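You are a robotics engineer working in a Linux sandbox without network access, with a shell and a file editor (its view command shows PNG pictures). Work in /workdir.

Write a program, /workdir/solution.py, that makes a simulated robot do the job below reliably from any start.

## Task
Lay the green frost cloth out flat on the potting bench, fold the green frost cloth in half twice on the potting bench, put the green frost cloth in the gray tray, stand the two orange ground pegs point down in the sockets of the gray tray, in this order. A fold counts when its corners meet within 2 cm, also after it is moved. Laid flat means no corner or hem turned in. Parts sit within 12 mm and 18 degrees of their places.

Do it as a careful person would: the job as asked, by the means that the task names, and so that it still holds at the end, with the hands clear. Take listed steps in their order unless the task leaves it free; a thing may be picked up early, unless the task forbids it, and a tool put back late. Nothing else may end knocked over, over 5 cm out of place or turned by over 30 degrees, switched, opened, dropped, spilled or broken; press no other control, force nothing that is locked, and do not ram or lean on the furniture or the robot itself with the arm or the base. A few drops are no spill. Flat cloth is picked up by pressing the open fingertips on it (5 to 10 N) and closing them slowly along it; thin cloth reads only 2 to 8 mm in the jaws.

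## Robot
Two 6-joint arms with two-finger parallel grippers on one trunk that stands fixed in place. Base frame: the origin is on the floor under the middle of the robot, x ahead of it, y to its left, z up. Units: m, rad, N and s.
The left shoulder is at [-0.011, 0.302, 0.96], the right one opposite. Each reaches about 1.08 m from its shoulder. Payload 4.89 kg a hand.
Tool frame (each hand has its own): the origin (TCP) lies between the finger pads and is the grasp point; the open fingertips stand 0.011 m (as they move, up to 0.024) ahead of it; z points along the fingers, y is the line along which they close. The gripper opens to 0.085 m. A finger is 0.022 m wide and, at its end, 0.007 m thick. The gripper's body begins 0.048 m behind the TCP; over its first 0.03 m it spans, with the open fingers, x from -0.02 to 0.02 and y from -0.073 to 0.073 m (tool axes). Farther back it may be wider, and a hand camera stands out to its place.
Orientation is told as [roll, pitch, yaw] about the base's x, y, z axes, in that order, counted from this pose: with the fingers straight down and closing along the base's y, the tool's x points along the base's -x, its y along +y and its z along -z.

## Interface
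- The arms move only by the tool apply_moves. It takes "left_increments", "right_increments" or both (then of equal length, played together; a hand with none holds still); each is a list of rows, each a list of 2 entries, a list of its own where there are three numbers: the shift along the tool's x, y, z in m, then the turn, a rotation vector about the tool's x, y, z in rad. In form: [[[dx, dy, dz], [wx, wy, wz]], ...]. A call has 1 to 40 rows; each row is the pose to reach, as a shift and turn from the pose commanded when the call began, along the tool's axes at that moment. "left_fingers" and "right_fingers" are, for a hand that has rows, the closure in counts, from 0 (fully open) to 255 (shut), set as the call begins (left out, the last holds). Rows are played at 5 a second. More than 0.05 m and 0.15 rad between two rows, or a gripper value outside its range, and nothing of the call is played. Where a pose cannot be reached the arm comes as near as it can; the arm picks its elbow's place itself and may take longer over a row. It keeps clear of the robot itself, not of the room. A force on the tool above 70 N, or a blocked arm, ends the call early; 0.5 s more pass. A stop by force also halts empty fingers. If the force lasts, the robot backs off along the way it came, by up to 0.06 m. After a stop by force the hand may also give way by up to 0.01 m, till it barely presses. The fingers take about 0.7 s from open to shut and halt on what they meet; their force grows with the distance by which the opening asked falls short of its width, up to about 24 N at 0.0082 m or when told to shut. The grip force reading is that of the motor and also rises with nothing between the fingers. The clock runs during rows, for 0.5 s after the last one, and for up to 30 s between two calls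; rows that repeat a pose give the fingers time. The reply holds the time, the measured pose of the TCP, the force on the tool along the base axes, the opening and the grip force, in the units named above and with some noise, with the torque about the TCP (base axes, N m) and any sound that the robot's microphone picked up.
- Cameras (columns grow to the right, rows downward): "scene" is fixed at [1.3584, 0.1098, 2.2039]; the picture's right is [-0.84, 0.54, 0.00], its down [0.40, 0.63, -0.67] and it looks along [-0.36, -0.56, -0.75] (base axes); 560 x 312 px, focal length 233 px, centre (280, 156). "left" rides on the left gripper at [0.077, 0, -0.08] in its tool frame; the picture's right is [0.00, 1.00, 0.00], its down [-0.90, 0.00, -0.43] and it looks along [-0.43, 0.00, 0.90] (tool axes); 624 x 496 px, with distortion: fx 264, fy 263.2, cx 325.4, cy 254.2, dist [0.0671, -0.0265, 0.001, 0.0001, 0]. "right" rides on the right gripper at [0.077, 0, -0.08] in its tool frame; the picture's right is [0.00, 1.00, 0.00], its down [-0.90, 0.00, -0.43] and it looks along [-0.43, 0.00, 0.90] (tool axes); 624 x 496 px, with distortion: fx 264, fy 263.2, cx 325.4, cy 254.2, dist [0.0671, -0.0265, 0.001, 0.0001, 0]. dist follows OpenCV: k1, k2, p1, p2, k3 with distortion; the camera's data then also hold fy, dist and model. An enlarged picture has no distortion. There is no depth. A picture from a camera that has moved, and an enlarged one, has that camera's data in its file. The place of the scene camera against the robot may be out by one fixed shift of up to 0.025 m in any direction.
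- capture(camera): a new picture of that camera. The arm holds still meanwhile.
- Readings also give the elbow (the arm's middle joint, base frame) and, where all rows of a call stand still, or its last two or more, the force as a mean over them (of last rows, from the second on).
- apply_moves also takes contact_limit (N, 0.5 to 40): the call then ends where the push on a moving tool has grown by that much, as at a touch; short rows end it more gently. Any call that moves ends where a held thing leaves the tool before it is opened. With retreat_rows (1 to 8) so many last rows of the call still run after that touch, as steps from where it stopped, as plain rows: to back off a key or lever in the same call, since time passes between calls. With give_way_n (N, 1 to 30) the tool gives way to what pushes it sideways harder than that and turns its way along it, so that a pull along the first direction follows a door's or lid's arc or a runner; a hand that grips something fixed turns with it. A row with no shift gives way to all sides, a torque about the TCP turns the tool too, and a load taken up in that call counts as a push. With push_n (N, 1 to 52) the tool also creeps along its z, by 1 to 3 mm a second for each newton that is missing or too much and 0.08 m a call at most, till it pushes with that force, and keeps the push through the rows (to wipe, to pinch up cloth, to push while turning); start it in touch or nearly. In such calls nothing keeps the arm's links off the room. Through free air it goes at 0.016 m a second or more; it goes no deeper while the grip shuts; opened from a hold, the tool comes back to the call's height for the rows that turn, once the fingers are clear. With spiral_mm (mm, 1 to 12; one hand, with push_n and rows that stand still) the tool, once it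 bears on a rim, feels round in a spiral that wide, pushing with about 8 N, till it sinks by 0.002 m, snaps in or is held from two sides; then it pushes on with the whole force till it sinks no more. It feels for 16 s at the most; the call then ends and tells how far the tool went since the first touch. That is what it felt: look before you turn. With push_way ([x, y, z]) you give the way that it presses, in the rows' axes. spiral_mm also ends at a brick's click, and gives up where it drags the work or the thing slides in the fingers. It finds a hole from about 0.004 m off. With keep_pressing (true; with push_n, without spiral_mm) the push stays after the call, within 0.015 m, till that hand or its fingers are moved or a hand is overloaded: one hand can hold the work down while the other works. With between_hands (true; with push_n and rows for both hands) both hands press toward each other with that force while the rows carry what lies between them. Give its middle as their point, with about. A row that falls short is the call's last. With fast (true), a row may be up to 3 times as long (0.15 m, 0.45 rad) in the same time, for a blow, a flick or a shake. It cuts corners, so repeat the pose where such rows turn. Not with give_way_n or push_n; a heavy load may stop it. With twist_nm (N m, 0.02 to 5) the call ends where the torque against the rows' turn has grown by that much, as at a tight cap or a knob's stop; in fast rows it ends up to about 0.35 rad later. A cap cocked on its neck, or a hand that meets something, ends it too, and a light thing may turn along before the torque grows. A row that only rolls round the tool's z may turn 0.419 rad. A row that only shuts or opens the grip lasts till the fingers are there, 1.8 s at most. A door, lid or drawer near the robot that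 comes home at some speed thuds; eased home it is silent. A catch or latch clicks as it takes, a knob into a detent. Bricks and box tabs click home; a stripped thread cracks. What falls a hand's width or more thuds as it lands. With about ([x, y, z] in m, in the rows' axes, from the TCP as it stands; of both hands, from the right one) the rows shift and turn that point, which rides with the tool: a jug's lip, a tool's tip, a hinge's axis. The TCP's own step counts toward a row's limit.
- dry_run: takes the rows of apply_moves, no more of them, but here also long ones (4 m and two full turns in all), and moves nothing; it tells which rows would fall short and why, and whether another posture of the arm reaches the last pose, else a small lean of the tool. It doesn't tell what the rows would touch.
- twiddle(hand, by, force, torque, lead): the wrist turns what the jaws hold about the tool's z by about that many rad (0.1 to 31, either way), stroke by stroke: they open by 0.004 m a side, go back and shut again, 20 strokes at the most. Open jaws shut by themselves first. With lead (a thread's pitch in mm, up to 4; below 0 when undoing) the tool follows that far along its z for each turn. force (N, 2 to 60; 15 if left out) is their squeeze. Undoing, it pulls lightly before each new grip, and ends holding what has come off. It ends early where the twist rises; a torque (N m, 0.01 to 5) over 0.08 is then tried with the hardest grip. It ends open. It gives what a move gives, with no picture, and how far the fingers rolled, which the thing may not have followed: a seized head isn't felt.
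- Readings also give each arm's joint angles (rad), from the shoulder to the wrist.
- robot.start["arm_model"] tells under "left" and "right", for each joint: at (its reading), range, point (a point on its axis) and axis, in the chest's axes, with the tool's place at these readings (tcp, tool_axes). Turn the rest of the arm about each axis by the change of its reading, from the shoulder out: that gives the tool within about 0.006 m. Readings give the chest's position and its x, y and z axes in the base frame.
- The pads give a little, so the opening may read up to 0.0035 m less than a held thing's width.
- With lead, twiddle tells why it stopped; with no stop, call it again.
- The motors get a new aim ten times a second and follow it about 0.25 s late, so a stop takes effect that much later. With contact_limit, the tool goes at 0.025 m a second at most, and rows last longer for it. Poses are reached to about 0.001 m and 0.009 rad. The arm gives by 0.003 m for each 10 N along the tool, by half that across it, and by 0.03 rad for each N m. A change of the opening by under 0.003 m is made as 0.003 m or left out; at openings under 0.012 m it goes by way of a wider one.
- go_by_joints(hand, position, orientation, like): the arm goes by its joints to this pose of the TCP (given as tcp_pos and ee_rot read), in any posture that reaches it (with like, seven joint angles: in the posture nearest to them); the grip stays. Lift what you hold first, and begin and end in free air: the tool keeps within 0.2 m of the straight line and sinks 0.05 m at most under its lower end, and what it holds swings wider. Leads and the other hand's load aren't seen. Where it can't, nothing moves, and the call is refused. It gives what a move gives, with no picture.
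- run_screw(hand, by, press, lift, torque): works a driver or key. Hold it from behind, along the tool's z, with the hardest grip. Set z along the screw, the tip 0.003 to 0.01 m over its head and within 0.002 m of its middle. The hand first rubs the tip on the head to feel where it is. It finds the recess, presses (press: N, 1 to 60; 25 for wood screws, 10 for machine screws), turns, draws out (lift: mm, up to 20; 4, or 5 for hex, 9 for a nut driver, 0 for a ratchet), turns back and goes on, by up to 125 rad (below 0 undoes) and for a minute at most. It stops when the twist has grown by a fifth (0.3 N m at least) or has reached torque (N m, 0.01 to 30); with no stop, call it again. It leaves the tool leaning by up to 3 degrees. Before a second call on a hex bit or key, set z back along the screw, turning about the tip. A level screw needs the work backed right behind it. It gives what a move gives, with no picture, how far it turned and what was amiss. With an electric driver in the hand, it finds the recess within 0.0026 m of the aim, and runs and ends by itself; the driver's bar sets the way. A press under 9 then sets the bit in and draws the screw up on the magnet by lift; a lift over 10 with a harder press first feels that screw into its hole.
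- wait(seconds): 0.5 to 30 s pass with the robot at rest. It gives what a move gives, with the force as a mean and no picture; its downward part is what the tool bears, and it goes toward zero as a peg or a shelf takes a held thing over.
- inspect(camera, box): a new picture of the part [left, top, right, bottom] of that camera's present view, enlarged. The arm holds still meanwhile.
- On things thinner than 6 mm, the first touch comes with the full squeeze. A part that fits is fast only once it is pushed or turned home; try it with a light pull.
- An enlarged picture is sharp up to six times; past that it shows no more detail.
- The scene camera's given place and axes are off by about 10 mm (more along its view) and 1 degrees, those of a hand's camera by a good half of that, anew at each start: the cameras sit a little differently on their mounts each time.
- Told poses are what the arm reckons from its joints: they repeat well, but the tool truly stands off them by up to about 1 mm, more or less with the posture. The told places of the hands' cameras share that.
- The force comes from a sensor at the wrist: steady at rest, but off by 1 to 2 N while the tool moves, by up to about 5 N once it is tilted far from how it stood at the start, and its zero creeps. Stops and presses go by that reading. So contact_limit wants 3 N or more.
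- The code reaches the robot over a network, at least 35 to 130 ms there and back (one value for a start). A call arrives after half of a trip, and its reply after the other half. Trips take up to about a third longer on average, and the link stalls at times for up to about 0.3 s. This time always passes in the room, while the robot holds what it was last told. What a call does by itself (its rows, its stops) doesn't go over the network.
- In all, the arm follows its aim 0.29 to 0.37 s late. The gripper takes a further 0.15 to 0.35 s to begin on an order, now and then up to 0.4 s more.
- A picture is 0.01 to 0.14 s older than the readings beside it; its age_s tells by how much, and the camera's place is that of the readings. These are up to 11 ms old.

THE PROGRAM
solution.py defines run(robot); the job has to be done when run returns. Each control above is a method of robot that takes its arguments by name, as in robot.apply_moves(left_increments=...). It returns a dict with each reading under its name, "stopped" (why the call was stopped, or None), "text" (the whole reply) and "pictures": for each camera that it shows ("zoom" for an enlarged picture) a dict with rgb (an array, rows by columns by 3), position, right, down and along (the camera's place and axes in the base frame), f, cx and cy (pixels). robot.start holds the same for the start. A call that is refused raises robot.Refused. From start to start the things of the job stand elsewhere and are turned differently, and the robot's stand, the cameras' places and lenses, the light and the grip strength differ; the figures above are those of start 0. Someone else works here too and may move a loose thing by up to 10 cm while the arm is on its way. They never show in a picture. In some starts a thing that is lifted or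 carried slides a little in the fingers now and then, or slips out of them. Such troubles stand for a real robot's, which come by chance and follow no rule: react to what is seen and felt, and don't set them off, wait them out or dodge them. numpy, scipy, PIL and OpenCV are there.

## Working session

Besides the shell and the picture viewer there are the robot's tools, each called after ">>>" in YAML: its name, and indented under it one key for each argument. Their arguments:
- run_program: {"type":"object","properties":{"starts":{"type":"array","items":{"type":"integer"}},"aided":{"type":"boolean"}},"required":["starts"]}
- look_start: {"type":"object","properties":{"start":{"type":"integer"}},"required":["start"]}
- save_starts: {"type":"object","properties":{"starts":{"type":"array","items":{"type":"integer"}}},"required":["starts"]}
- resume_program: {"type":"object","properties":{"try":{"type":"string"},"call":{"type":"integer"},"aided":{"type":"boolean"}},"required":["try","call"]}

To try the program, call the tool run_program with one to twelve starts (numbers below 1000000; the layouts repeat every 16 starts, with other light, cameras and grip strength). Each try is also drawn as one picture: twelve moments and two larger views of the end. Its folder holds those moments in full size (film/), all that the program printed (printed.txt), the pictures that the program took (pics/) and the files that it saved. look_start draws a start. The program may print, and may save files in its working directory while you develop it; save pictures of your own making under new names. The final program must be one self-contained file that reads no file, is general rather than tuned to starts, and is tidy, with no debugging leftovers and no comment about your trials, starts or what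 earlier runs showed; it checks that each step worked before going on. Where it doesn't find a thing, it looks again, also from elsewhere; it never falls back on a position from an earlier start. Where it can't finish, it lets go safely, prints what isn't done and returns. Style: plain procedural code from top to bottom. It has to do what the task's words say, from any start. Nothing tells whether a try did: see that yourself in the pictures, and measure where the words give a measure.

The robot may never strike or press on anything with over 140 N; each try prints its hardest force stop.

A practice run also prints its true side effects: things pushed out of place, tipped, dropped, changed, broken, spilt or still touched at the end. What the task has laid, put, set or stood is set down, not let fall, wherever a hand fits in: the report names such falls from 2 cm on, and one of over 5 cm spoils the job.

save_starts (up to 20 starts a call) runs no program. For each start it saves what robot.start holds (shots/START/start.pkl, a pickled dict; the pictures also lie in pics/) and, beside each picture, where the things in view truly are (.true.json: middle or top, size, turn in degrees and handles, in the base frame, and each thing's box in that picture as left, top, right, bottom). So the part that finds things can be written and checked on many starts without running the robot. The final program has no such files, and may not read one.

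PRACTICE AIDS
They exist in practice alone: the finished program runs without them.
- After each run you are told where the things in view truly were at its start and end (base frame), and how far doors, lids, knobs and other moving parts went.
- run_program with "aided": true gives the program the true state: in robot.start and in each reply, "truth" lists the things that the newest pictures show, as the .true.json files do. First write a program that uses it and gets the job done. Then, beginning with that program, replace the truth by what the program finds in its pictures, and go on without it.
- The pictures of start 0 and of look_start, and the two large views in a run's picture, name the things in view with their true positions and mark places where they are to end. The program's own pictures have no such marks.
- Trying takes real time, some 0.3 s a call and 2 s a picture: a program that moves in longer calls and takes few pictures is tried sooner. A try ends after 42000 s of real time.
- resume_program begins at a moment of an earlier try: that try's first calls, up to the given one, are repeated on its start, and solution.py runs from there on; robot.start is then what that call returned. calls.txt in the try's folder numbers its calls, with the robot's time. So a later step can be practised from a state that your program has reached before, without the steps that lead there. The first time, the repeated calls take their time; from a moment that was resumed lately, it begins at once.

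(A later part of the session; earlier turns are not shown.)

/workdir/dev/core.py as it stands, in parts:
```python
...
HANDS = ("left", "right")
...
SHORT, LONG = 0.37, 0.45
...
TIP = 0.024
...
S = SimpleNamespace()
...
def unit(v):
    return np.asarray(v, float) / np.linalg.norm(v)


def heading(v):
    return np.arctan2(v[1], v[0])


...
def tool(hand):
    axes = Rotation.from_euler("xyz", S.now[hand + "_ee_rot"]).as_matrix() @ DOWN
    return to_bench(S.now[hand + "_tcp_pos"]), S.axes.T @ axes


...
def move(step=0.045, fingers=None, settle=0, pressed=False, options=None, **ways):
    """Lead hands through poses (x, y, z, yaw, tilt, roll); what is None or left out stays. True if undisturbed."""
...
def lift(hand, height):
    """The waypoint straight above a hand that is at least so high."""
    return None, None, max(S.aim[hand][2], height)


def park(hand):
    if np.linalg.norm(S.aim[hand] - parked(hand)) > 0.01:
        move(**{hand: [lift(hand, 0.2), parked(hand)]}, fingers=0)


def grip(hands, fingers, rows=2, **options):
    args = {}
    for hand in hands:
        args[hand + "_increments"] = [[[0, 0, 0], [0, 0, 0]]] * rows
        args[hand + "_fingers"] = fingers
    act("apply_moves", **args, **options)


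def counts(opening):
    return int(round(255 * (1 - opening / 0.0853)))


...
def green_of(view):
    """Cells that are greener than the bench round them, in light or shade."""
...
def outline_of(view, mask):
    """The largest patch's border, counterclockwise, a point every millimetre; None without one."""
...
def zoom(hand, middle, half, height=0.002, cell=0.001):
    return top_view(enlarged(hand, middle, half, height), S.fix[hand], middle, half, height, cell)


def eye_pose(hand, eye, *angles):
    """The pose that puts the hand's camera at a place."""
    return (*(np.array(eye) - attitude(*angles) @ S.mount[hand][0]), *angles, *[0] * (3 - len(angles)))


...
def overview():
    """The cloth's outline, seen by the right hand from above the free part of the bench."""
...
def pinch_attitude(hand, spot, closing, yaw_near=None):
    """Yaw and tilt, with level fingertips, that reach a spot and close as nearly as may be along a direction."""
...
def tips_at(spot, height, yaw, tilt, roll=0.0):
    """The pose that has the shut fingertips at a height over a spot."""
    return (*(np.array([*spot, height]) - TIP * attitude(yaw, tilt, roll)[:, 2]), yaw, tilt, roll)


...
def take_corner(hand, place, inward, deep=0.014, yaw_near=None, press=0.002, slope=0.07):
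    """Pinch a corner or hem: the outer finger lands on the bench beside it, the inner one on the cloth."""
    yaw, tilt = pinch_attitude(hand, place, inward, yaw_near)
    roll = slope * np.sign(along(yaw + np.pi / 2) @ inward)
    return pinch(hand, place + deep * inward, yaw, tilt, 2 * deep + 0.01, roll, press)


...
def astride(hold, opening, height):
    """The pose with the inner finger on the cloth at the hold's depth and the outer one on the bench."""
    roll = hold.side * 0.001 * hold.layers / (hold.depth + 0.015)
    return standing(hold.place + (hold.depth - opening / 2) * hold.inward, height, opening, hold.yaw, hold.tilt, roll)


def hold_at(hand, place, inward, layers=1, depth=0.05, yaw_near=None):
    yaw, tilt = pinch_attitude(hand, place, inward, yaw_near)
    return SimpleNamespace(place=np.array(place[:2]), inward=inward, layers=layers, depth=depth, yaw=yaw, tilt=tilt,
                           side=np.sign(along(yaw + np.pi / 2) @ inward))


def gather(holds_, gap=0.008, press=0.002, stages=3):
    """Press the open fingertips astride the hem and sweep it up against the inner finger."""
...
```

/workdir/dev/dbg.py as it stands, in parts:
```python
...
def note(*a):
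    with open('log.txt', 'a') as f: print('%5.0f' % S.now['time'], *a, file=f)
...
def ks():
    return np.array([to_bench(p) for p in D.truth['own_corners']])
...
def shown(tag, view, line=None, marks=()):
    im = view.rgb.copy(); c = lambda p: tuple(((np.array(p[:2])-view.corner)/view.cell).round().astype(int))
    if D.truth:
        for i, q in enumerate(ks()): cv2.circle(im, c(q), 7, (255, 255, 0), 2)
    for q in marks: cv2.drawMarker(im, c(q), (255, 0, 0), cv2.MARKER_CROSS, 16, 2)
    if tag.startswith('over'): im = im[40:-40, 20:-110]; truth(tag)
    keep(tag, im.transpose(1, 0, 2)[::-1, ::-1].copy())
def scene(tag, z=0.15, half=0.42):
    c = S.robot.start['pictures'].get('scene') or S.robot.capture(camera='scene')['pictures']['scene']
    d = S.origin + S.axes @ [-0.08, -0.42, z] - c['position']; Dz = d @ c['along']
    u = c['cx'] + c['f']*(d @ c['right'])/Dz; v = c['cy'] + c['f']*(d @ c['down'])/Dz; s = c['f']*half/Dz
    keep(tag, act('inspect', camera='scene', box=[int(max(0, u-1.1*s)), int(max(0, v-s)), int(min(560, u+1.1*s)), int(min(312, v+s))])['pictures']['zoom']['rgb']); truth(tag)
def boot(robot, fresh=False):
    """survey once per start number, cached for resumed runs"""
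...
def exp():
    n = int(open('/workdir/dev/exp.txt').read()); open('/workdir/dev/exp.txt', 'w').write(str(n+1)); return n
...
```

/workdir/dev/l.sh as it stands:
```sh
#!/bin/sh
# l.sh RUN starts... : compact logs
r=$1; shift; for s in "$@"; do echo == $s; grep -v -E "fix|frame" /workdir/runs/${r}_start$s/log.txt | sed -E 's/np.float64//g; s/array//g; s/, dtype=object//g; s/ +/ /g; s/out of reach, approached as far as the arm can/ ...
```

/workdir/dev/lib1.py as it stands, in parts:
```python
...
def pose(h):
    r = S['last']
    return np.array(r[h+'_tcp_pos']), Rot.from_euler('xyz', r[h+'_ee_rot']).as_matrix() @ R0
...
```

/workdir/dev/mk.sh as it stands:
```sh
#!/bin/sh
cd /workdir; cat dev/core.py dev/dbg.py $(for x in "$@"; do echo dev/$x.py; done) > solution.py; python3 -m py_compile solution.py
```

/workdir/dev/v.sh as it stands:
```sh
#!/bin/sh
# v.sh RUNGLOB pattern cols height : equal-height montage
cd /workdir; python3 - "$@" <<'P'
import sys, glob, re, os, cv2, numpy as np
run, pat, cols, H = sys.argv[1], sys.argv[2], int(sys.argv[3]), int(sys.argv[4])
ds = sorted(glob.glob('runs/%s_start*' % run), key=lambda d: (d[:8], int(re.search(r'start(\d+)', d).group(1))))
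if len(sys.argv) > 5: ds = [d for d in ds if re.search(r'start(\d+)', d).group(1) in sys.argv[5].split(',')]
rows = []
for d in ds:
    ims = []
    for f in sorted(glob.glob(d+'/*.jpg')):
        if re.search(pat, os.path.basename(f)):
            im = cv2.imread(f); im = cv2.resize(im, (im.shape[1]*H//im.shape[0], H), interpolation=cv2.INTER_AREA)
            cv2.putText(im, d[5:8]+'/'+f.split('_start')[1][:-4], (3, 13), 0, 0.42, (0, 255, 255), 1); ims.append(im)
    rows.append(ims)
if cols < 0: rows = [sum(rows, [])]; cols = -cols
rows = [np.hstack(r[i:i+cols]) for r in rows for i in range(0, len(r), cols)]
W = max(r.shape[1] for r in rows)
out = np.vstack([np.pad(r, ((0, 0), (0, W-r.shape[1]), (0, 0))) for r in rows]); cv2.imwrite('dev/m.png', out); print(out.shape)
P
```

View /workdir/dev/m.png

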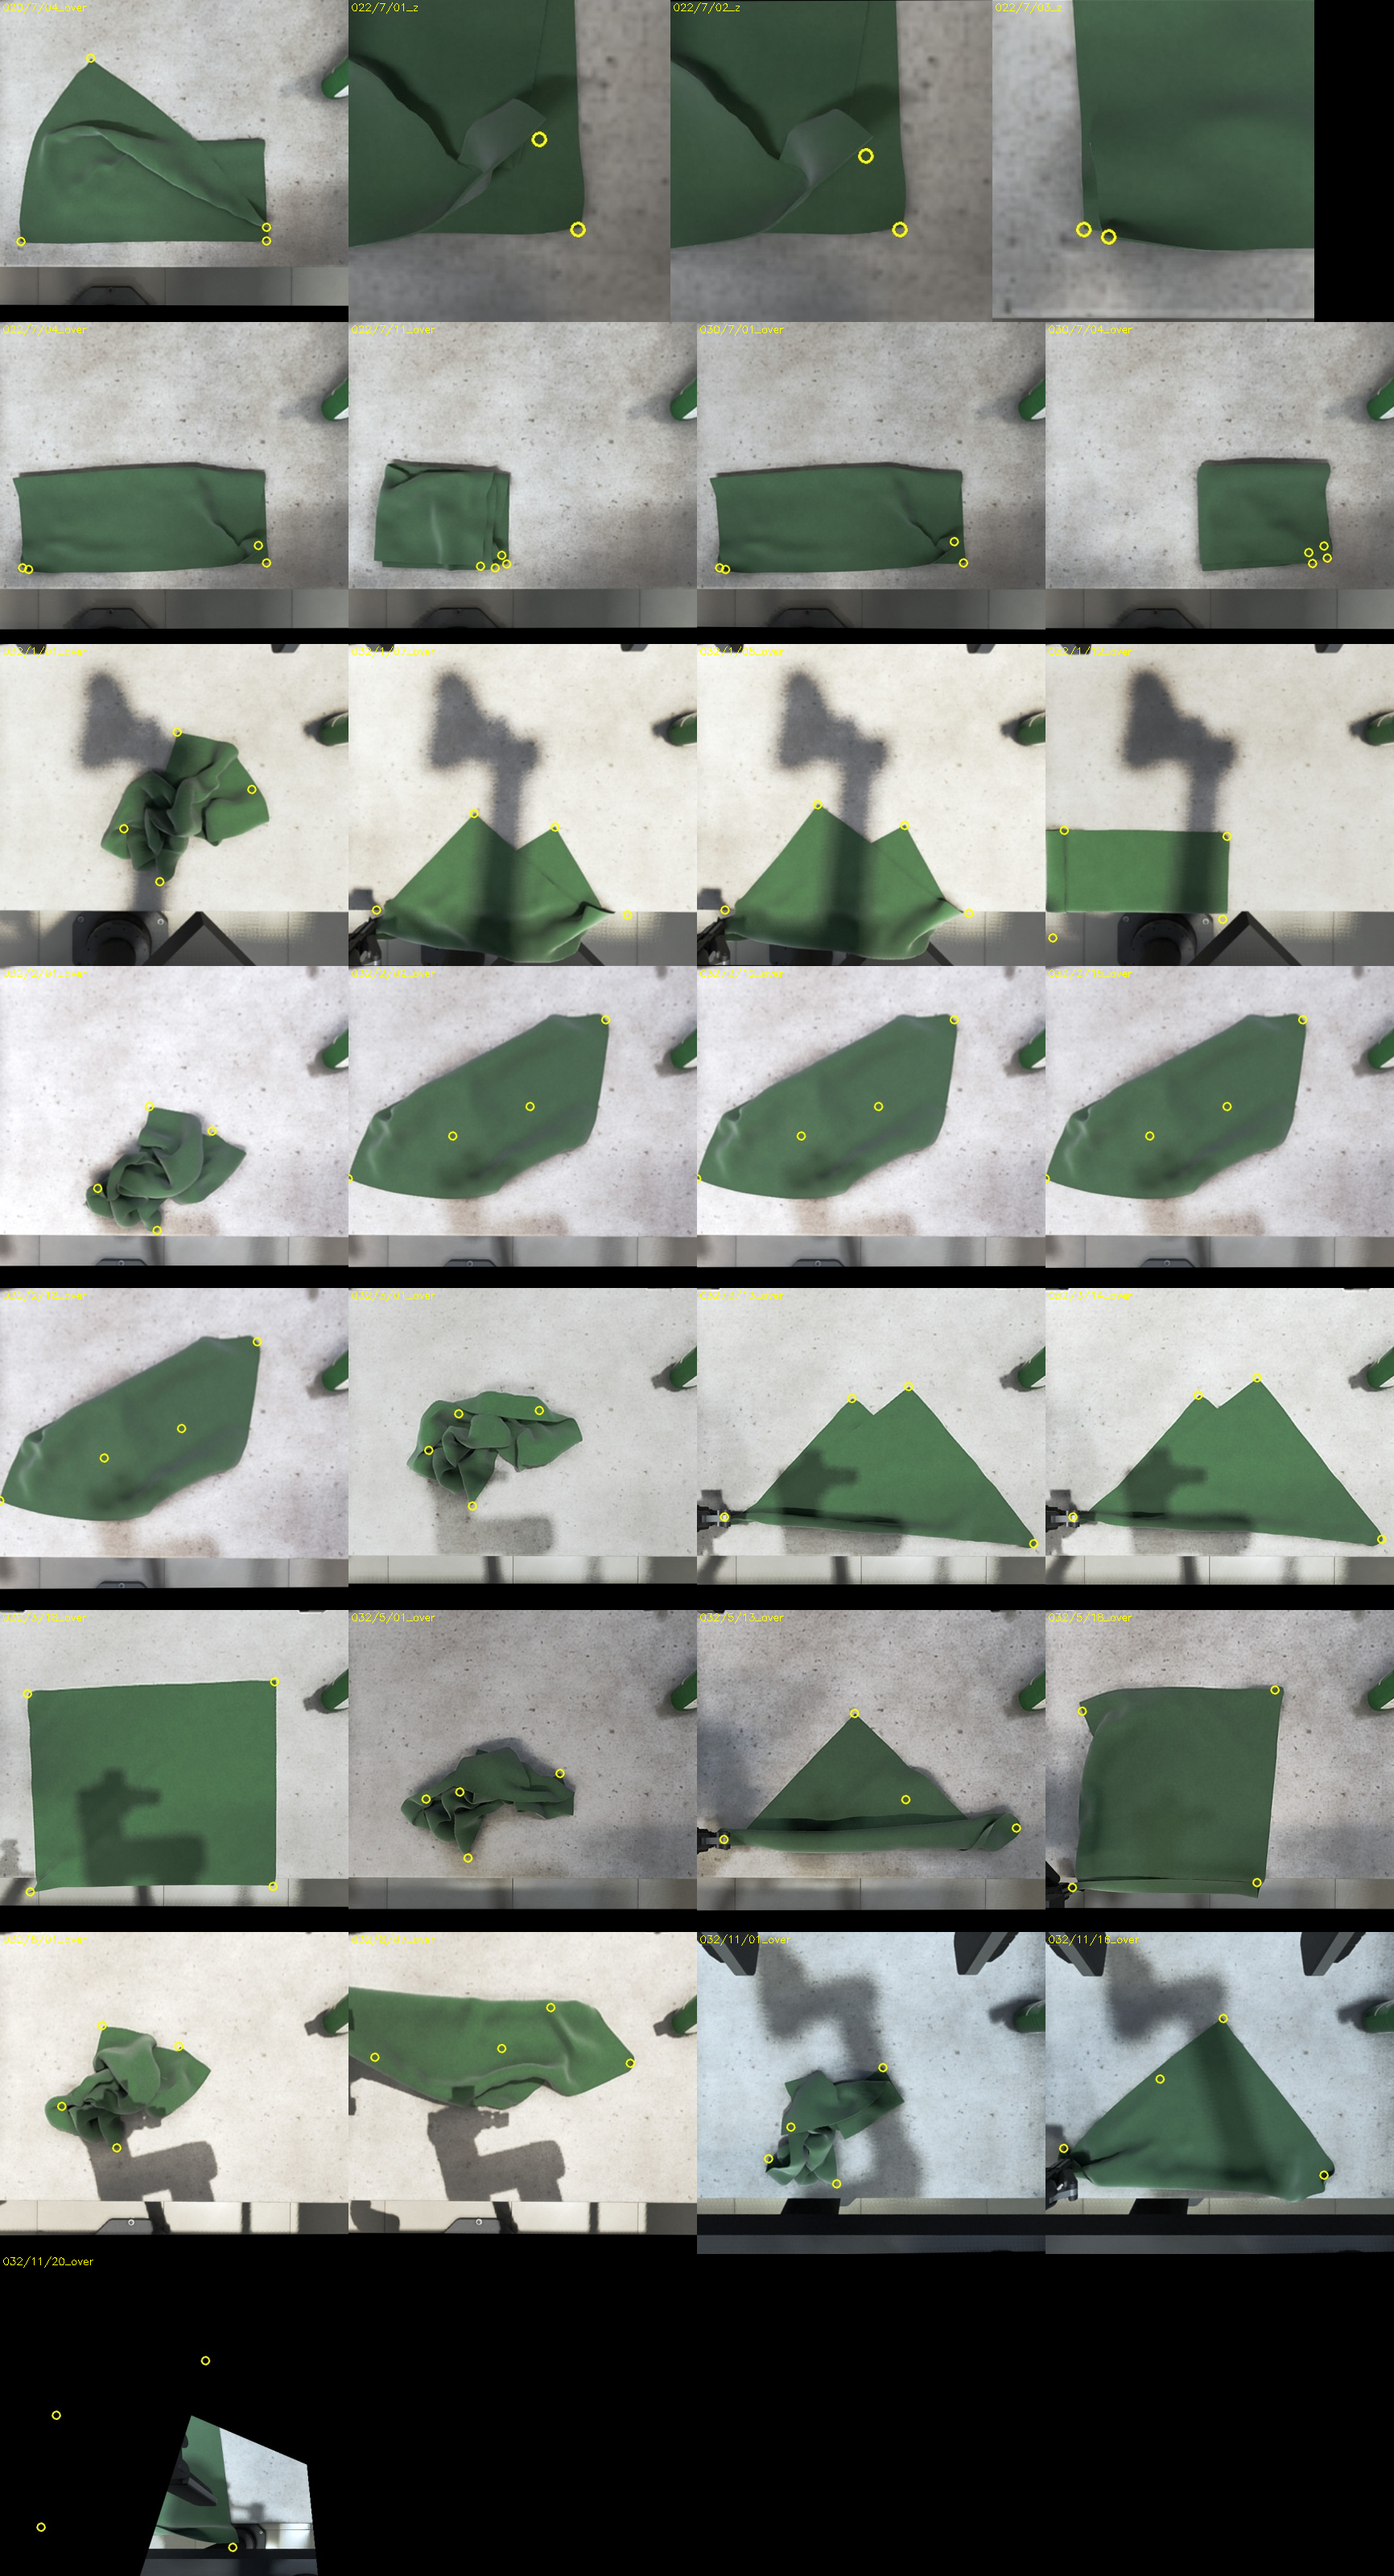

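```bash
cd /workdir
cat > dev/x12.py <<'E'
def box_of(line):
    """The outline's near-left, far-left, far-right and near-right points."""
    return [line[np.argmax(line @ way)] for way in ([-1, 1], [1, 1], [1, -1], [-1, -1])]
def look(hand, p, half=0.06, tag='z', yaw=0.0, off=(0, 0), h=0.17):
    move(**{hand: [lift(hand, 0.1), eye_pose(hand, (p[0]+off[0], p[1]+off[1], h), yaw, -0.2)]}, fingers=0, settle=1)
    v = zoom(hand, p[:2], half, cell=0.0004); shown(tag, v); return v
def far_corner(hand, spot):
    view = zoom(hand, spot, 0.11); line = outline_of(view, green_of(view)); shown('far', view)
    return line[np.argmax(line @ [1, 0.6 if hand == 'left' else -0.6])]
def pairs(tag):
    K = ks(); note(tag, 'K', str((K*1000).round().astype(int).tolist()).replace(' ', ''), 'd01 d12 d23 d30', (np.linalg.norm(K-np.roll(K, -1, 0), axis=1)*1000).round())
def first_fold(line, short, up, brush):
    nl, fl, fr, nr = box_of(line)
    across = unit(nr - nl); ahead = np.array([-across[1], across[0]])
    H = {'left': hold_at('left', nl + 0.016*across, ahead, yaw_near=-np.pi/2), 'right': hold_at('right', nr - 0.016*across, ahead, yaw_near=np.pi/2)}
    move(**{h: [lift(h, 0.15), astride(H[h], 0.06, 0.12)] for h in HANDS})
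    gather(H); note([S.now[h+'_opening'] for h in HANDS])
    half = np.linalg.norm(nr - nl)/2 - 0.018
    ys = {'left': -0.425 + half, 'right': -0.425 - half}
    move(**{h: [(S.aim[h][0] - 0.01, None, 0.12, None, 0, 0), (-0.26, ys[h], 0.25, (-1 if h == 'left' else 1)*np.pi/2)] for h in HANDS}, step=0.025, settle=2)
    far = {h: far_corner(h, (-0.05, ys[h])) for h in HANDS}; note('far', far); pairs('drag'); scene('drag', 0.1, 0.3)
    across = unit(far['right'] - far['left']); ahead = np.array([-across[1], across[0]]); mid = (far['left'] + far['right'])/2
    r = SHORT/2 - 0.05
    way = [(-0.185 - 0.01, 0.19), (-0.145, 0.17), (-0.095, 0.135), (-short - 0.015, TIP + up + 0.035), (-short, TIP + up)]
    move(**{h: [(*(mid + a*ahead + s*half*across), z) for a, z in way] for h, s in zip(HANDS, (-1, 1))}, step=0.025, settle=1)
    scene('c', 0.05, 0.3); pairs('held')
    grip(HANDS, 0, rows=4); scene('o', 0.05, 0.3); pairs('open')
    if brush:
        move(**{h: [(None, None, 0.022), (*(S.aim[h][:2] + (short + 0.05)*ahead), 0.022)] for h in HANDS}, step=0.025)
    move(**{h: [(None, None, 0.14)] for h in HANDS}); park('left')
    line = overview(); pairs('fold')
    look('right', far['right'] + [-0.02, 0.02]); look('right', far['left'] + [-0.02, -0.02])
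    return far, line
def run(robot):
    boot(robot); e = exp(); note('exp', e)
    first_fold(overview(), *[(0.06, 0.035, 0), (0.06, 0.06, 0), (0.06, 0.035, 1)][e])
E
echo 0 > dev/exp.txt; dev/mk.sh flat x12
```

```text
(no output)
```

>>> resume_program:
  try: "031_start7"
  call: 106
  aided: true

```text
start 7: the program ran to its end; ended at 230 s after 27 calls; force stops 0; side effects: none; picture: runs/037_start7/film.png
truly, at the start (base frame, m): green frost cloth middle [0.577, -0.203, 0.823], its own corners [[0.554, -0.091, 0.801], [0.471, -0.19, 0.806], [0.66, -0.313, 0.801], [0.695, -0.164, 0.801]], 23% lying open; gray tray top [0.714, 0.2, 0.817], turned -90.0 degrees; orange ground peg middle [0.487, 0.268, 0.82], turned 180.0 degrees; orange ground peg middle [0.487, 0.132, 0.82], turned 0.0 degrees; frost kit board middle [0.662, 0.2, 0.806], turned -90.0 degrees; gray tray middle [0.701, 0.2, 0.838], turned -90.0 degrees; small spray bottle middle [0.77, -0.585, 0.912], turned 110.0 degrees
truly, at the end (base frame, m): green frost cloth middle [0.547, -0.224, 0.805], its own corners [[0.554, 0.001, 0.81], [0.634, 0.001, 0.801], [0.63, -0.448, 0.802], [0.543, -0.447, 0.804]], 45% lying open; gray tray top [0.714, 0.2, 0.817], turned -90.0 degrees; orange ground peg middle [0.487, 0.268, 0.82], turned 180.0 degrees; orange ground peg middle [0.487, 0.132, 0.82], turned 0.0 degrees; gray tray middle [0.701, 0.2, 0.838], turned -90.0 degrees; frost kit board middle [0.662, 0.2, 0.806], turned -90.0 degrees
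truly, parts that move: small spray bottle trigger turns from 0 (shut) to 20 (open) degrees: -0 at the start, -0 to -0 on the way, -0 at the end
```

```bash
cd /workdir; X="   F| open " W=200 dev/l.sh 037 7; dev/v.sh 037 '.' 5 330
```

```text
== 7
 192 exp 0
 199 F [(7,0.4),(7,0.3)]
 201 F [(7,9.3),(7,12.8)]
 202 F [(8,12.3),(7,17.8)]
 205 [0.0132,0.0029]
 208 far {'left': ([-0.0786185 ,-0.20064633]),'right': ([-0.08263989,-0.64838645])}
 208 drag K [[-265,-204,228],[-77,-199,1],[-82,-648,2],[-260,-641,230]] d01 d12 d23 d30 [295. 449. 289. 437.]
 212 held K [[-142,-204,37],[-77,-199,1],[-82,-648,2],[-144,-639,39]] d01 d12 d23 d30 [ 74. 449. 73. 435.]
 224 fold K [[-157,-199,10],[-77,-199,1],[-82,-648,2],[-169,-647,4]] d01 d12 d23 d30 [ 81. 449. 87. 448.]
(660, 2201, 3)
```

View /workdir/dev/m.png

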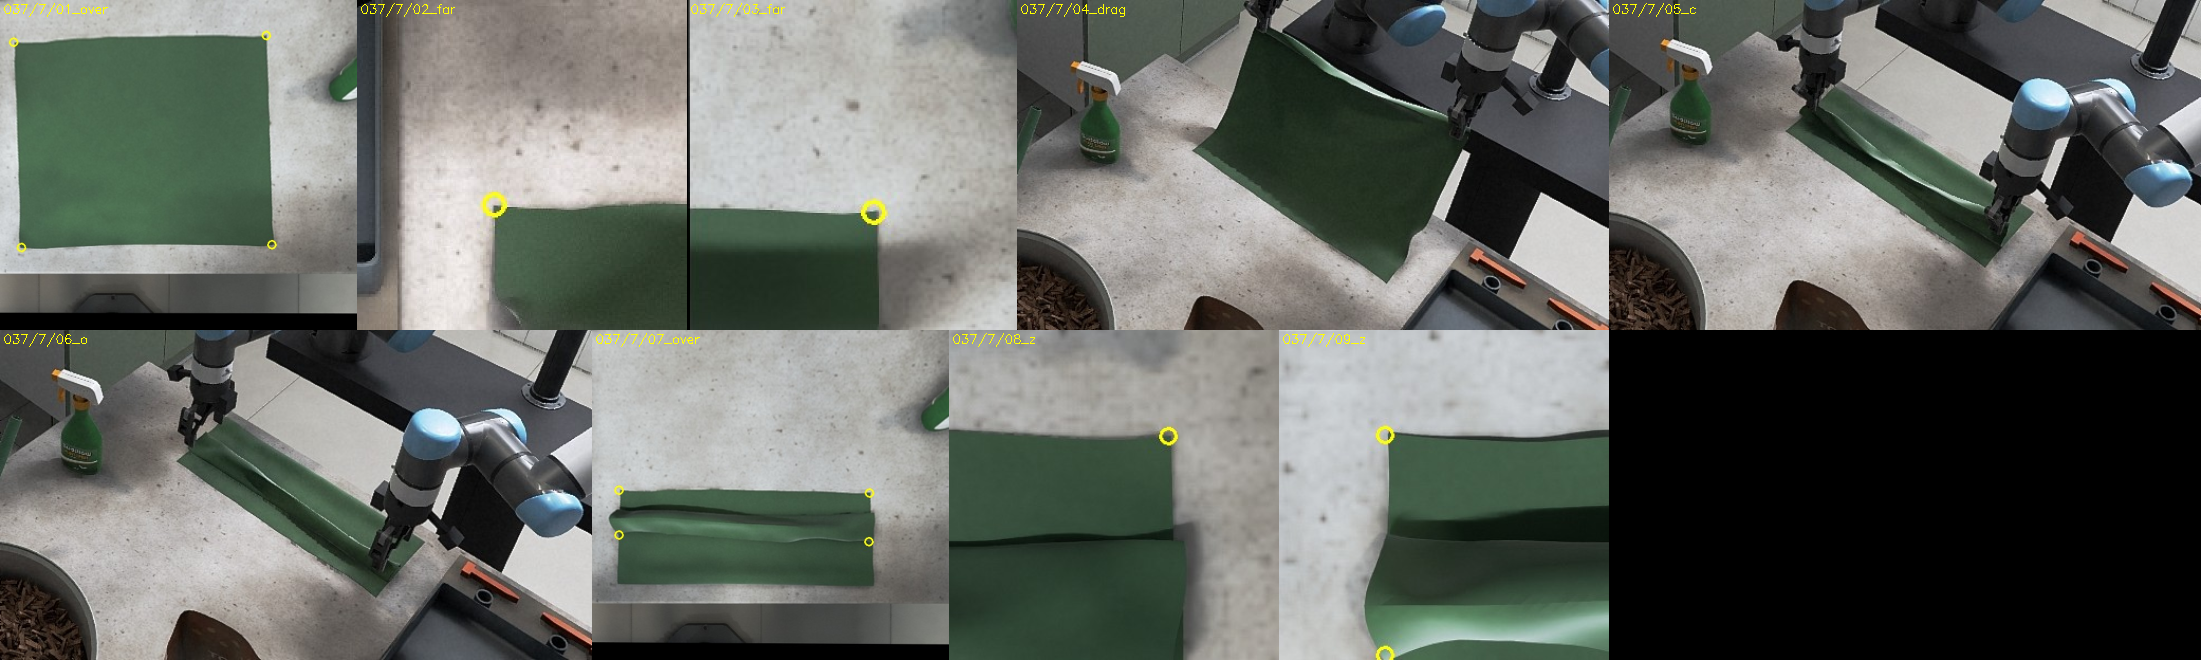

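```bash
cd /workdir
python3 - <<'P'
s = open('/workdir/dev/x12.py').read()
a = s.index('def first_fold'); 
s = s[:a] + '''def first_fold(line, short, up, brush, deep=0.016):
    nl, fl, fr, nr = box_of(line)
    across = unit(nr - nl); ahead = np.array([-across[1], across[0]])
    for h, p, s, yaw in (('left', nl, 1, -2.36), ('right', nr, -1, -0.79)):
        inward = unit(ahead + s*across)
        move(**{h: [lift(h, 0.15), tips_at(p + deep*inward, 0.1, *pinch_attitude(h, p, inward, yaw))]})
        take_corner(h, p, inward, deep, yaw)
    half = np.linalg.norm(nr - nl)/2 - 0.027
    ys = {'left': -0.425 + half, 'right': -0.425 - half}
    move(**{h: [(S.aim[h][0] - 0.01, None, 0.12, None, 0, 0), (-0.26, ys[h], 0.27, -np.pi/2)] for h in HANDS}, step=0.025, settle=2)
    far = {h: far_corner(h, (-0.05, ys[h])) for h in HANDS}; note('far', far); pairs('drag'); scene('drag', 0.1, 0.3)
    across = unit(far['right'] - far['left']); ahead = np.array([-across[1], across[0]]); mid = (far['left'] + far['right'])/2
    way = [(-0.185, 0.21, 0), (-0.135, 0.185, 0.2), (-0.08, 0.145, 0.4), (-short - 0.012, TIP + up + 0.04, 0.65), (-short, TIP + up, 0.785)]
    move(**{h: [(*(mid + a*ahead + s*half*across), z, heading(across) - s*t) for a, z, t in way] for h, s in zip(HANDS, (-1, 1))}, step=0.025, settle=1)
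    scene('c', 0.05, 0.3); pairs('held')
    grip(HANDS, counts(0.07), rows=4); scene('o', 0.05, 0.3); pairs('opened')
    if brush:
        move(**{h: [(None, None, 0.022), (*(S.aim[h][:2] + (short + 0.05)*ahead), 0.022)] for h in HANDS}, step=0.025)
    move(**{h: [(None, None, 0.14)] for h in HANDS}); park('left')
    line = overview(); pairs('fold')
    look('right', far['right'] + [-0.02, 0.02]); look('right', far['left'] + [-0.02, -0.02])
    return far, line
def run(robot):
    boot(robot); e = exp(); note('exp', e)
    first_fold(overview(), *[(0.027, 0.02, 0), (0.035, 0.04, 0), (0.06, 0.035, 1)][e])
'''
open('/workdir/dev/x12.py','w').write(s)
P
echo 0 > dev/exp.txt; dev/mk.sh flat x12
```

```text
(no output)
```

>>> resume_program:
  try: "031_start7"
  call: 106
  aided: true

```text
start 7: the program ran to its end; ended at 238 s after 31 calls; force stops 0; side effects: none; picture: runs/038_start7/film.png
truly, at the start (base frame, m): green frost cloth middle [0.577, -0.203, 0.823], its own corners [[0.554, -0.091, 0.801], [0.471, -0.19, 0.806], [0.66, -0.313, 0.801], [0.695, -0.164, 0.801]], 23% lying open; gray tray top [0.714, 0.2, 0.817], turned -90.0 degrees; orange ground peg middle [0.487, 0.268, 0.82], turned 180.0 degrees; orange ground peg middle [0.487, 0.132, 0.82], turned 0.0 degrees; frost kit board middle [0.662, 0.2, 0.806], turned -90.0 degrees; gray tray middle [0.701, 0.2, 0.838], turned -90.0 degrees; small spray bottle middle [0.77, -0.585, 0.912], turned 110.0 degrees
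truly, at the end (base frame, m): green frost cloth middle [0.552, -0.191, 0.804], its own corners [[0.634, 0.03, 0.803], [0.637, 0.028, 0.801], [0.635, -0.421, 0.802], [0.648, -0.402, 0.807]], 48% lying open; gray tray top [0.714, 0.2, 0.817], turned -90.0 degrees; orange ground peg middle [0.487, 0.268, 0.82], turned 180.0 degrees; orange ground peg middle [0.487, 0.132, 0.82], turned 0.0 degrees; gray tray middle [0.701, 0.2, 0.838], turned -90.0 degrees; frost kit board middle [0.662, 0.2, 0.806], turned -90.0 degrees
truly, parts that move: small spray bottle trigger turns from 0 (shut) to 20 (open) degrees: -0 at the start, -0 to -0 on the way, -0 at the end
```

>>> resume_program:
  try: "031_start7"
  call: 106
  aided: true

```text
start 7: the program ran to its end; ended at 237 s after 31 calls; force stops 0; side effects: none; picture: runs/039_start7/film.png
truly, at the start (base frame, m): green frost cloth middle [0.577, -0.203, 0.823], its own corners [[0.554, -0.091, 0.801], [0.471, -0.19, 0.806], [0.66, -0.313, 0.801], [0.695, -0.164, 0.801]], 23% lying open; gray tray top [0.714, 0.2, 0.817], turned -90.0 degrees; orange ground peg middle [0.487, 0.268, 0.82], turned 180.0 degrees; orange ground peg middle [0.487, 0.132, 0.82], turned 0.0 degrees; frost kit board middle [0.662, 0.2, 0.806], turned -90.0 degrees; gray tray middle [0.701, 0.2, 0.838], turned -90.0 degrees; small spray bottle middle [0.77, -0.585, 0.912], turned 110.0 degrees
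truly, at the end (base frame, m): green frost cloth middle [0.546, -0.191, 0.803], its own corners [[0.568, 0.036, 0.81], [0.638, 0.029, 0.801], [0.637, -0.42, 0.802], [0.584, -0.407, 0.819]], 49% lying open; gray tray top [0.714, 0.2, 0.817], turned -90.0 degrees; orange ground peg middle [0.487, 0.268, 0.82], turned 180.0 degrees; orange ground peg middle [0.487, 0.132, 0.82], turned 0.0 degrees; gray tray middle [0.701, 0.2, 0.838], turned -90.0 degrees; frost kit board middle [0.662, 0.2, 0.806], turned -90.0 degrees
truly, parts that move: small spray bottle trigger turns from 0 (shut) to 20 (open) degrees: -0 at the start, -0 to -0 on the way, -0 at the end
```

```bash
cd /workdir; for r in 038 039; do X="   F| open " W=200 dev/l.sh $r 7; done; dev/v.sh '03[89]' 'drag|_c|_o|_z|0[5-9]_over' 7 260
```

```text
== 7
 192 exp 0
 201 pinch left z 0.0240 F 1 4 0.0015 k0 11
 210 pinch right z 0.0237 F 1 5 0.0011 k3 17
 214 far {'left': ([-0.07557839,-0.17382913]),'right': ([-0.06263626,-0.62025426])}
 214 drag K [[-260,-228,259],[-74,-172,1],[-63,-620,2],[-260,-612,260]] d01 d12 d23 d30 [323. 448. 325. 384.]
 218 held K [[-101,-200,34],[-74,-172,1],[-77,-621,2],[-83,-588,34]] d01 d12 d23 d30 [ 51. 449. 46. 388.]
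 220 opened K [[-77,-170,3],[-74,-172,1],[-77,-621,2],[-64,-602,7]] d01 d12 d23 d30 [ 4. 449. 24. 432.]
 231 fold K [[-77,-170,3],[-74,-172,1],[-77,-621,2],[-64,-602,7]] d01 d12 d23 d30 [ 4. 449. 24. 432.]
== 7
 192 exp 1
 201 pinch left z 0.0240 F 2 5 0.0015 k0 11
 210 pinch right z 0.0239 F 1 6 0.0011 k3 19
 214 far {'left': ([-0.07570354,-0.17270397]),'right': ([-0.06146791,-0.62005647])}
 214 drag K [[-260,-227,259],[-74,-171,1],[-62,-619,2],[-260,-611,260]] d01 d12 d23 d30 [323. 448. 325. 384.]
 218 held K [[-110,-200,53],[-74,-171,1],[-75,-620,2],[-90,-587,53]] d01 d12 d23 d30 [ 70. 449. 63. 388.]
 220 opened K [[-143,-164,10],[-73,-171,1],[-75,-620,2],[-128,-607,19]] d01 d12 d23 d30 [ 71. 449. 57. 443.]
 231 fold K [[-143,-164,10],[-73,-171,1],[-75,-620,2],[-128,-607,19]] d01 d12 d23 d30 [ 71. 449. 57. 443.]
(520, 2482, 3)
```

View /workdir/dev/m.png

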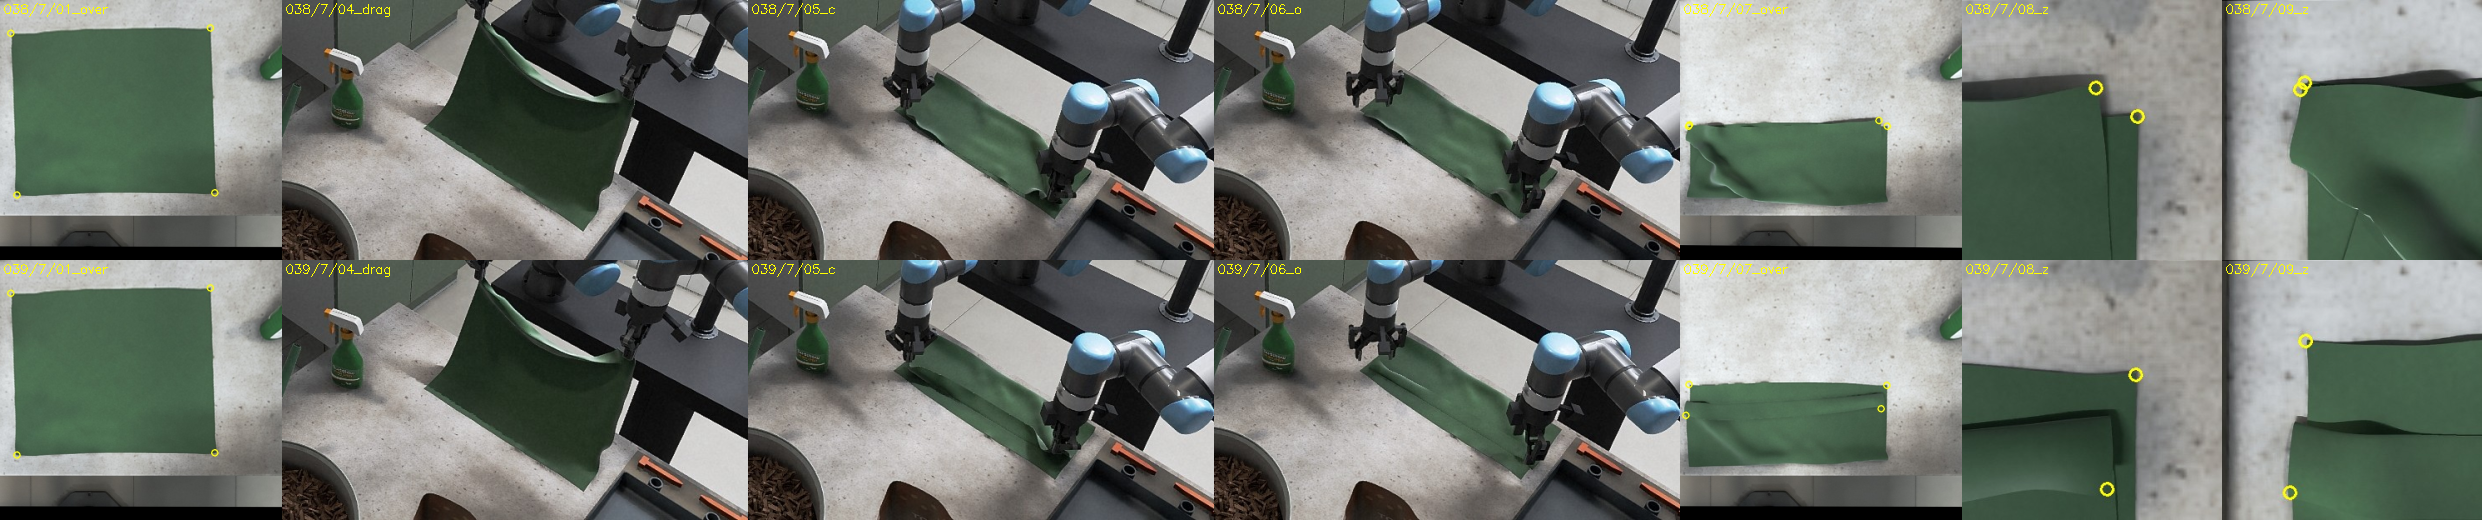

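```bash
cd /workdir
grep -h span runs/03[24]_*/log.txt | cut -c1-90 | sort -k3 | awk '{print $3,$4,$5,$6,$7}' | tr '\n' ';'
python3 - <<'P'
s = open('/workdir/dev/x12.py').read()
a = s.index('def first_fold'); 
s = s[:a] + '''def hem_poses(middle, across, span, way):
    """Poses for both hands that hold a hem by its corners; the way gives (ahead, height, slope of the cloth)."""
    ahead, poses = np.array([-across[1], across[0]]), {h: [] for h in HANDS}
    for forward, height, slope in way:
        for hand, side in zip(HANDS, (-1, 1)):
            yaw = heading(across) + side * np.arctan(np.cos(slope))
            poses[hand].append(tips_at(middle + forward * ahead + side * span / 2 * across, height, yaw, -side * np.arcsin(np.sin(slope) / 2 ** 0.5)))
    return poses
def tip_of(hand):
    place, axes = tool(hand); return place + TIP*axes[:, 2]
def first_fold(line, short, up, stretch, deep=0.016):
    nl, fl, fr, nr = box_of(line)
    across = unit(nr - nl); ahead = np.array([-across[1], across[0]])
    for h, p, s, yaw in (('left', nl, 1, -2.36), ('right', nr, -1, -0.79)):
        inward = unit(ahead + s*across)
        move(**{h: [lift(h, 0.15), tips_at(p + deep*inward, 0.1, *pinch_attitude(h, p, inward, yaw))]})
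        take_corner(h, p, inward, deep, yaw)
    span = np.linalg.norm(nr - nl) - 0.05
    mid, down = np.array([0.0, -0.425]), np.array([0.0, -1.0])
    x = (nl[0] + nr[0])/2 + 0.025
    move(**hem_poses(mid, down, span, [(x - 0.005, 0.04, 0.3), (x - 0.02, 0.11, 0.7), (-0.26, 0.245, 1.1)]), step=0.025, settle=1)
    if stretch:
        move(right=[(None, S.aim['right'][1] - 0.04)], step=0.005, options={"contact_limit": 3})
        span = np.linalg.norm(tip_of('left') - tip_of('right')) - stretch; note('span', span + stretch, [S.now[h+'_opening'] for h in HANDS])
    pairs('x'); scene('drag', 0.1, 0.3); pairs('drag')
    move(**hem_poses(mid, down, span, [(-0.255, 0.19, 1.5), (-0.21, 0.16, 1.9), (-0.16, 0.11, 2.35)]), step=0.025, settle=1)
    far = {h: far_corner(h, (-0.075, -0.425 + s*LONG/2)) for h, s in zip(HANDS, (1, -1))}; note('far', far); pairs('look'); scene('look', 0.05, 0.3)
    across = unit(far['right'] - far['left']); mid = (far['left'] + far['right'])/2
    move(**hem_poses(mid, across, span, [(-short - 0.015, up + 0.04, 2.6), (-short, up, 2.9)]), step=0.025, settle=1)
    scene('c', 0.05, 0.3); pairs('held')
    grip(HANDS, counts(0.07), rows=4); scene('o', 0.05, 0.3); pairs('opened')
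    move(**{h: [(None, None, 0.14)] for h in HANDS}); park('left')
    line = overview(); pairs('fold')
    look('right', far['right'] + [-0.02, 0.02]); look('right', far['left'] + [-0.02, -0.02])
    return far, line
def run(robot):
    boot(robot); e = exp(); note('exp', e)
    first_fold(overview(), *[(0.027, 0.02, 0.005), (0.027, 0.012, 0), (0.06, 0.035, 1)][e])
'''
s = s.replace("view = zoom(hand, spot, 0.11)", "view = zoom(hand, spot, 0.06, cell=0.0005)")
open('/workdir/dev/x12.py','w').write(s)
P
echo 0 > dev/exp.txt; dev/mk.sh flat x12
```

```text
0.264 True [(0.0022, 'k1 72',;0.278 0.0027 0.0017 [ 1.4;0.282 True [(0.0019, 'k0 57',;0.294 True [(0.0019, 'k0 23',;0.299 True [(0.0024, 'k1 56',;0.331 0.0012 0.0016 [ 2.1;0.340 True [(0.0016, 'k0 9',;0.341 True [(0.0015, 'k1 27',;0.343 True [(0.003, 'k3 26',;0.362 True [(0.002, 'k3 34',;0.394 True [(0.0015, 'k0 26',;0.405 0.0022 0.0015 [ 0.1;0.414 True [(0.002, 'k1 110',;0.420 True [(0.0019, 'k1 24',;0.420 True [(0.0022, 'k0 130',;0.425 True [(0.0022, 'k1 109',;0.426 True [(0.0015, 'k0 22',;0.433 True [(0.0022, 'k0 72',;0.442 True [(0.0024, 'k0 26',;0.450 True [(0.0016, 'k0 11',;0.455 0.0016 0.0016 [-0.2 2.;0.461 True [(0.0017, 'k1 19',;0.479 True [(0.0022, 'k0 84',;0.481 True [(0.0016, 'k3 176',;0.486 True [(0.0032, 'k2 16',;0.492 True [(0.0025, 'k0 61',;0.505 True [(0.0031, 'k0 26',;0.520 False [(0.0025, 'k0 151',;0.522 True [(0.003, 'k3 25',;0.527 0.003 0.0022 [-0.4 3.2;0.529 True [(0.0019, 'k1 25',;0.547 True [(0.0015, 'k0 26',;0.565 True [(0.0019, 'k0 24',;0.565 True [(0.0024, 'k1 67',;0.566 0.0027 0.0021 [ 2.2;0.573 0.0019 0.0019 [-0.1 2.2;0.579 0.0016 0.002 [ 2.1;0.587 True [(0.0019, 'k1 28',;0.592 False [(0.0022, 'k0 30',;0.596 0.0016 0.0016 [ 0.5;0.599 True [(0.0017, 'k1 19',;0.605 True [(0.0015, 'k0 22',;
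```

>>> resume_program:
  try: "031_start7"
  call: 106
  aided: true

```text
start 7: the program ran to its end; ended at 241 s after 35 calls; force stops 0; side effects: none; picture: runs/040_start7/film.png
truly, at the start (base frame, m): green frost cloth middle [0.577, -0.203, 0.823], its own corners [[0.554, -0.091, 0.801], [0.471, -0.19, 0.806], [0.66, -0.313, 0.801], [0.695, -0.164, 0.801]], 23% lying open; gray tray top [0.714, 0.2, 0.817], turned -90.0 degrees; orange ground peg middle [0.487, 0.268, 0.82], turned 180.0 degrees; orange ground peg middle [0.487, 0.132, 0.82], turned 0.0 degrees; frost kit board middle [0.662, 0.2, 0.806], turned -90.0 degrees; gray tray middle [0.701, 0.2, 0.838], turned -90.0 degrees; small spray bottle middle [0.77, -0.585, 0.912], turned 110.0 degrees
truly, at the end (base frame, m): green frost cloth middle [0.546, -0.216, 0.803], its own corners [[0.608, 0.02, 0.804], [0.603, 0.011, 0.801], [0.646, -0.437, 0.802], [0.658, -0.427, 0.801]], 49% lying open; gray tray top [0.714, 0.2, 0.817], turned -90.0 degrees; orange ground peg middle [0.487, 0.268, 0.82], turned 180.0 degrees; orange ground peg middle [0.487, 0.132, 0.82], turned 0.0 degrees; frost kit board middle [0.662, 0.2, 0.806], turned -90.0 degrees; gray tray middle [0.701, 0.2, 0.838], turned -90.0 degrees
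truly, parts that move: small spray bottle trigger turns from 0 (shut) to 20 (open) degrees: -0 at the start, -0 to -0 on the way, -0 at the end
```

```bash
cd /workdir; for r in 040; do X="   F| open " W=200 dev/l.sh $r 7; done; dev/v.sh '040' 'drag|far|look|_c|_o|_z|0[5-9]_over' 5 300
```

```text
== 7
 192 exp 0
 201 pinch left z 0.0239 F 2 6 0.0015 k0 12
 211 pinch right z 0.0238 F 1 5 0.0011 k3 19
 216 span 0.44168826552175744 [0.0015,0.0011]
 216 x K [[-257,-217,255],[-108,-189,1],[-53,-635,2],[-262,-663,264]] d01 d12 d23 d30 [296. 450. 336. 446.]
 216 drag K [[-257,-217,255],[-108,-189,1],[-53,-635,2],[-262,-663,264]] d01 d12 d23 d30 [296. 450. 336. 446.]
 219 far {'left': ([-0.1095246 ,-0.18819116]),'right': ([-0.06555769,-0.63807931])}
 219 look K [[-163,-201,122],[-108,-189,1],[-66,-637,2],[-158,-640,130]] d01 d12 d23 d30 [133. 450. 158. 439.]
 222 held K [[-137,-197,33],[-108,-189,1],[-66,-637,2],[-88,-626,35]] d01 d12 d23 d30 [ 44. 450. 41. 432.]
 224 opened K [[-103,-180,4],[-108,-189,1],[-66,-637,2],[-54,-627,1]] d01 d12 d23 d30 [ 11. 450. 16. 450.]
 235 fold K [[-103,-180,4],[-108,-189,1],[-66,-637,2],[-54,-627,1]] d01 d12 d23 d30 [ 11. 450. 16. 450.]
(600, 2001, 3)
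```

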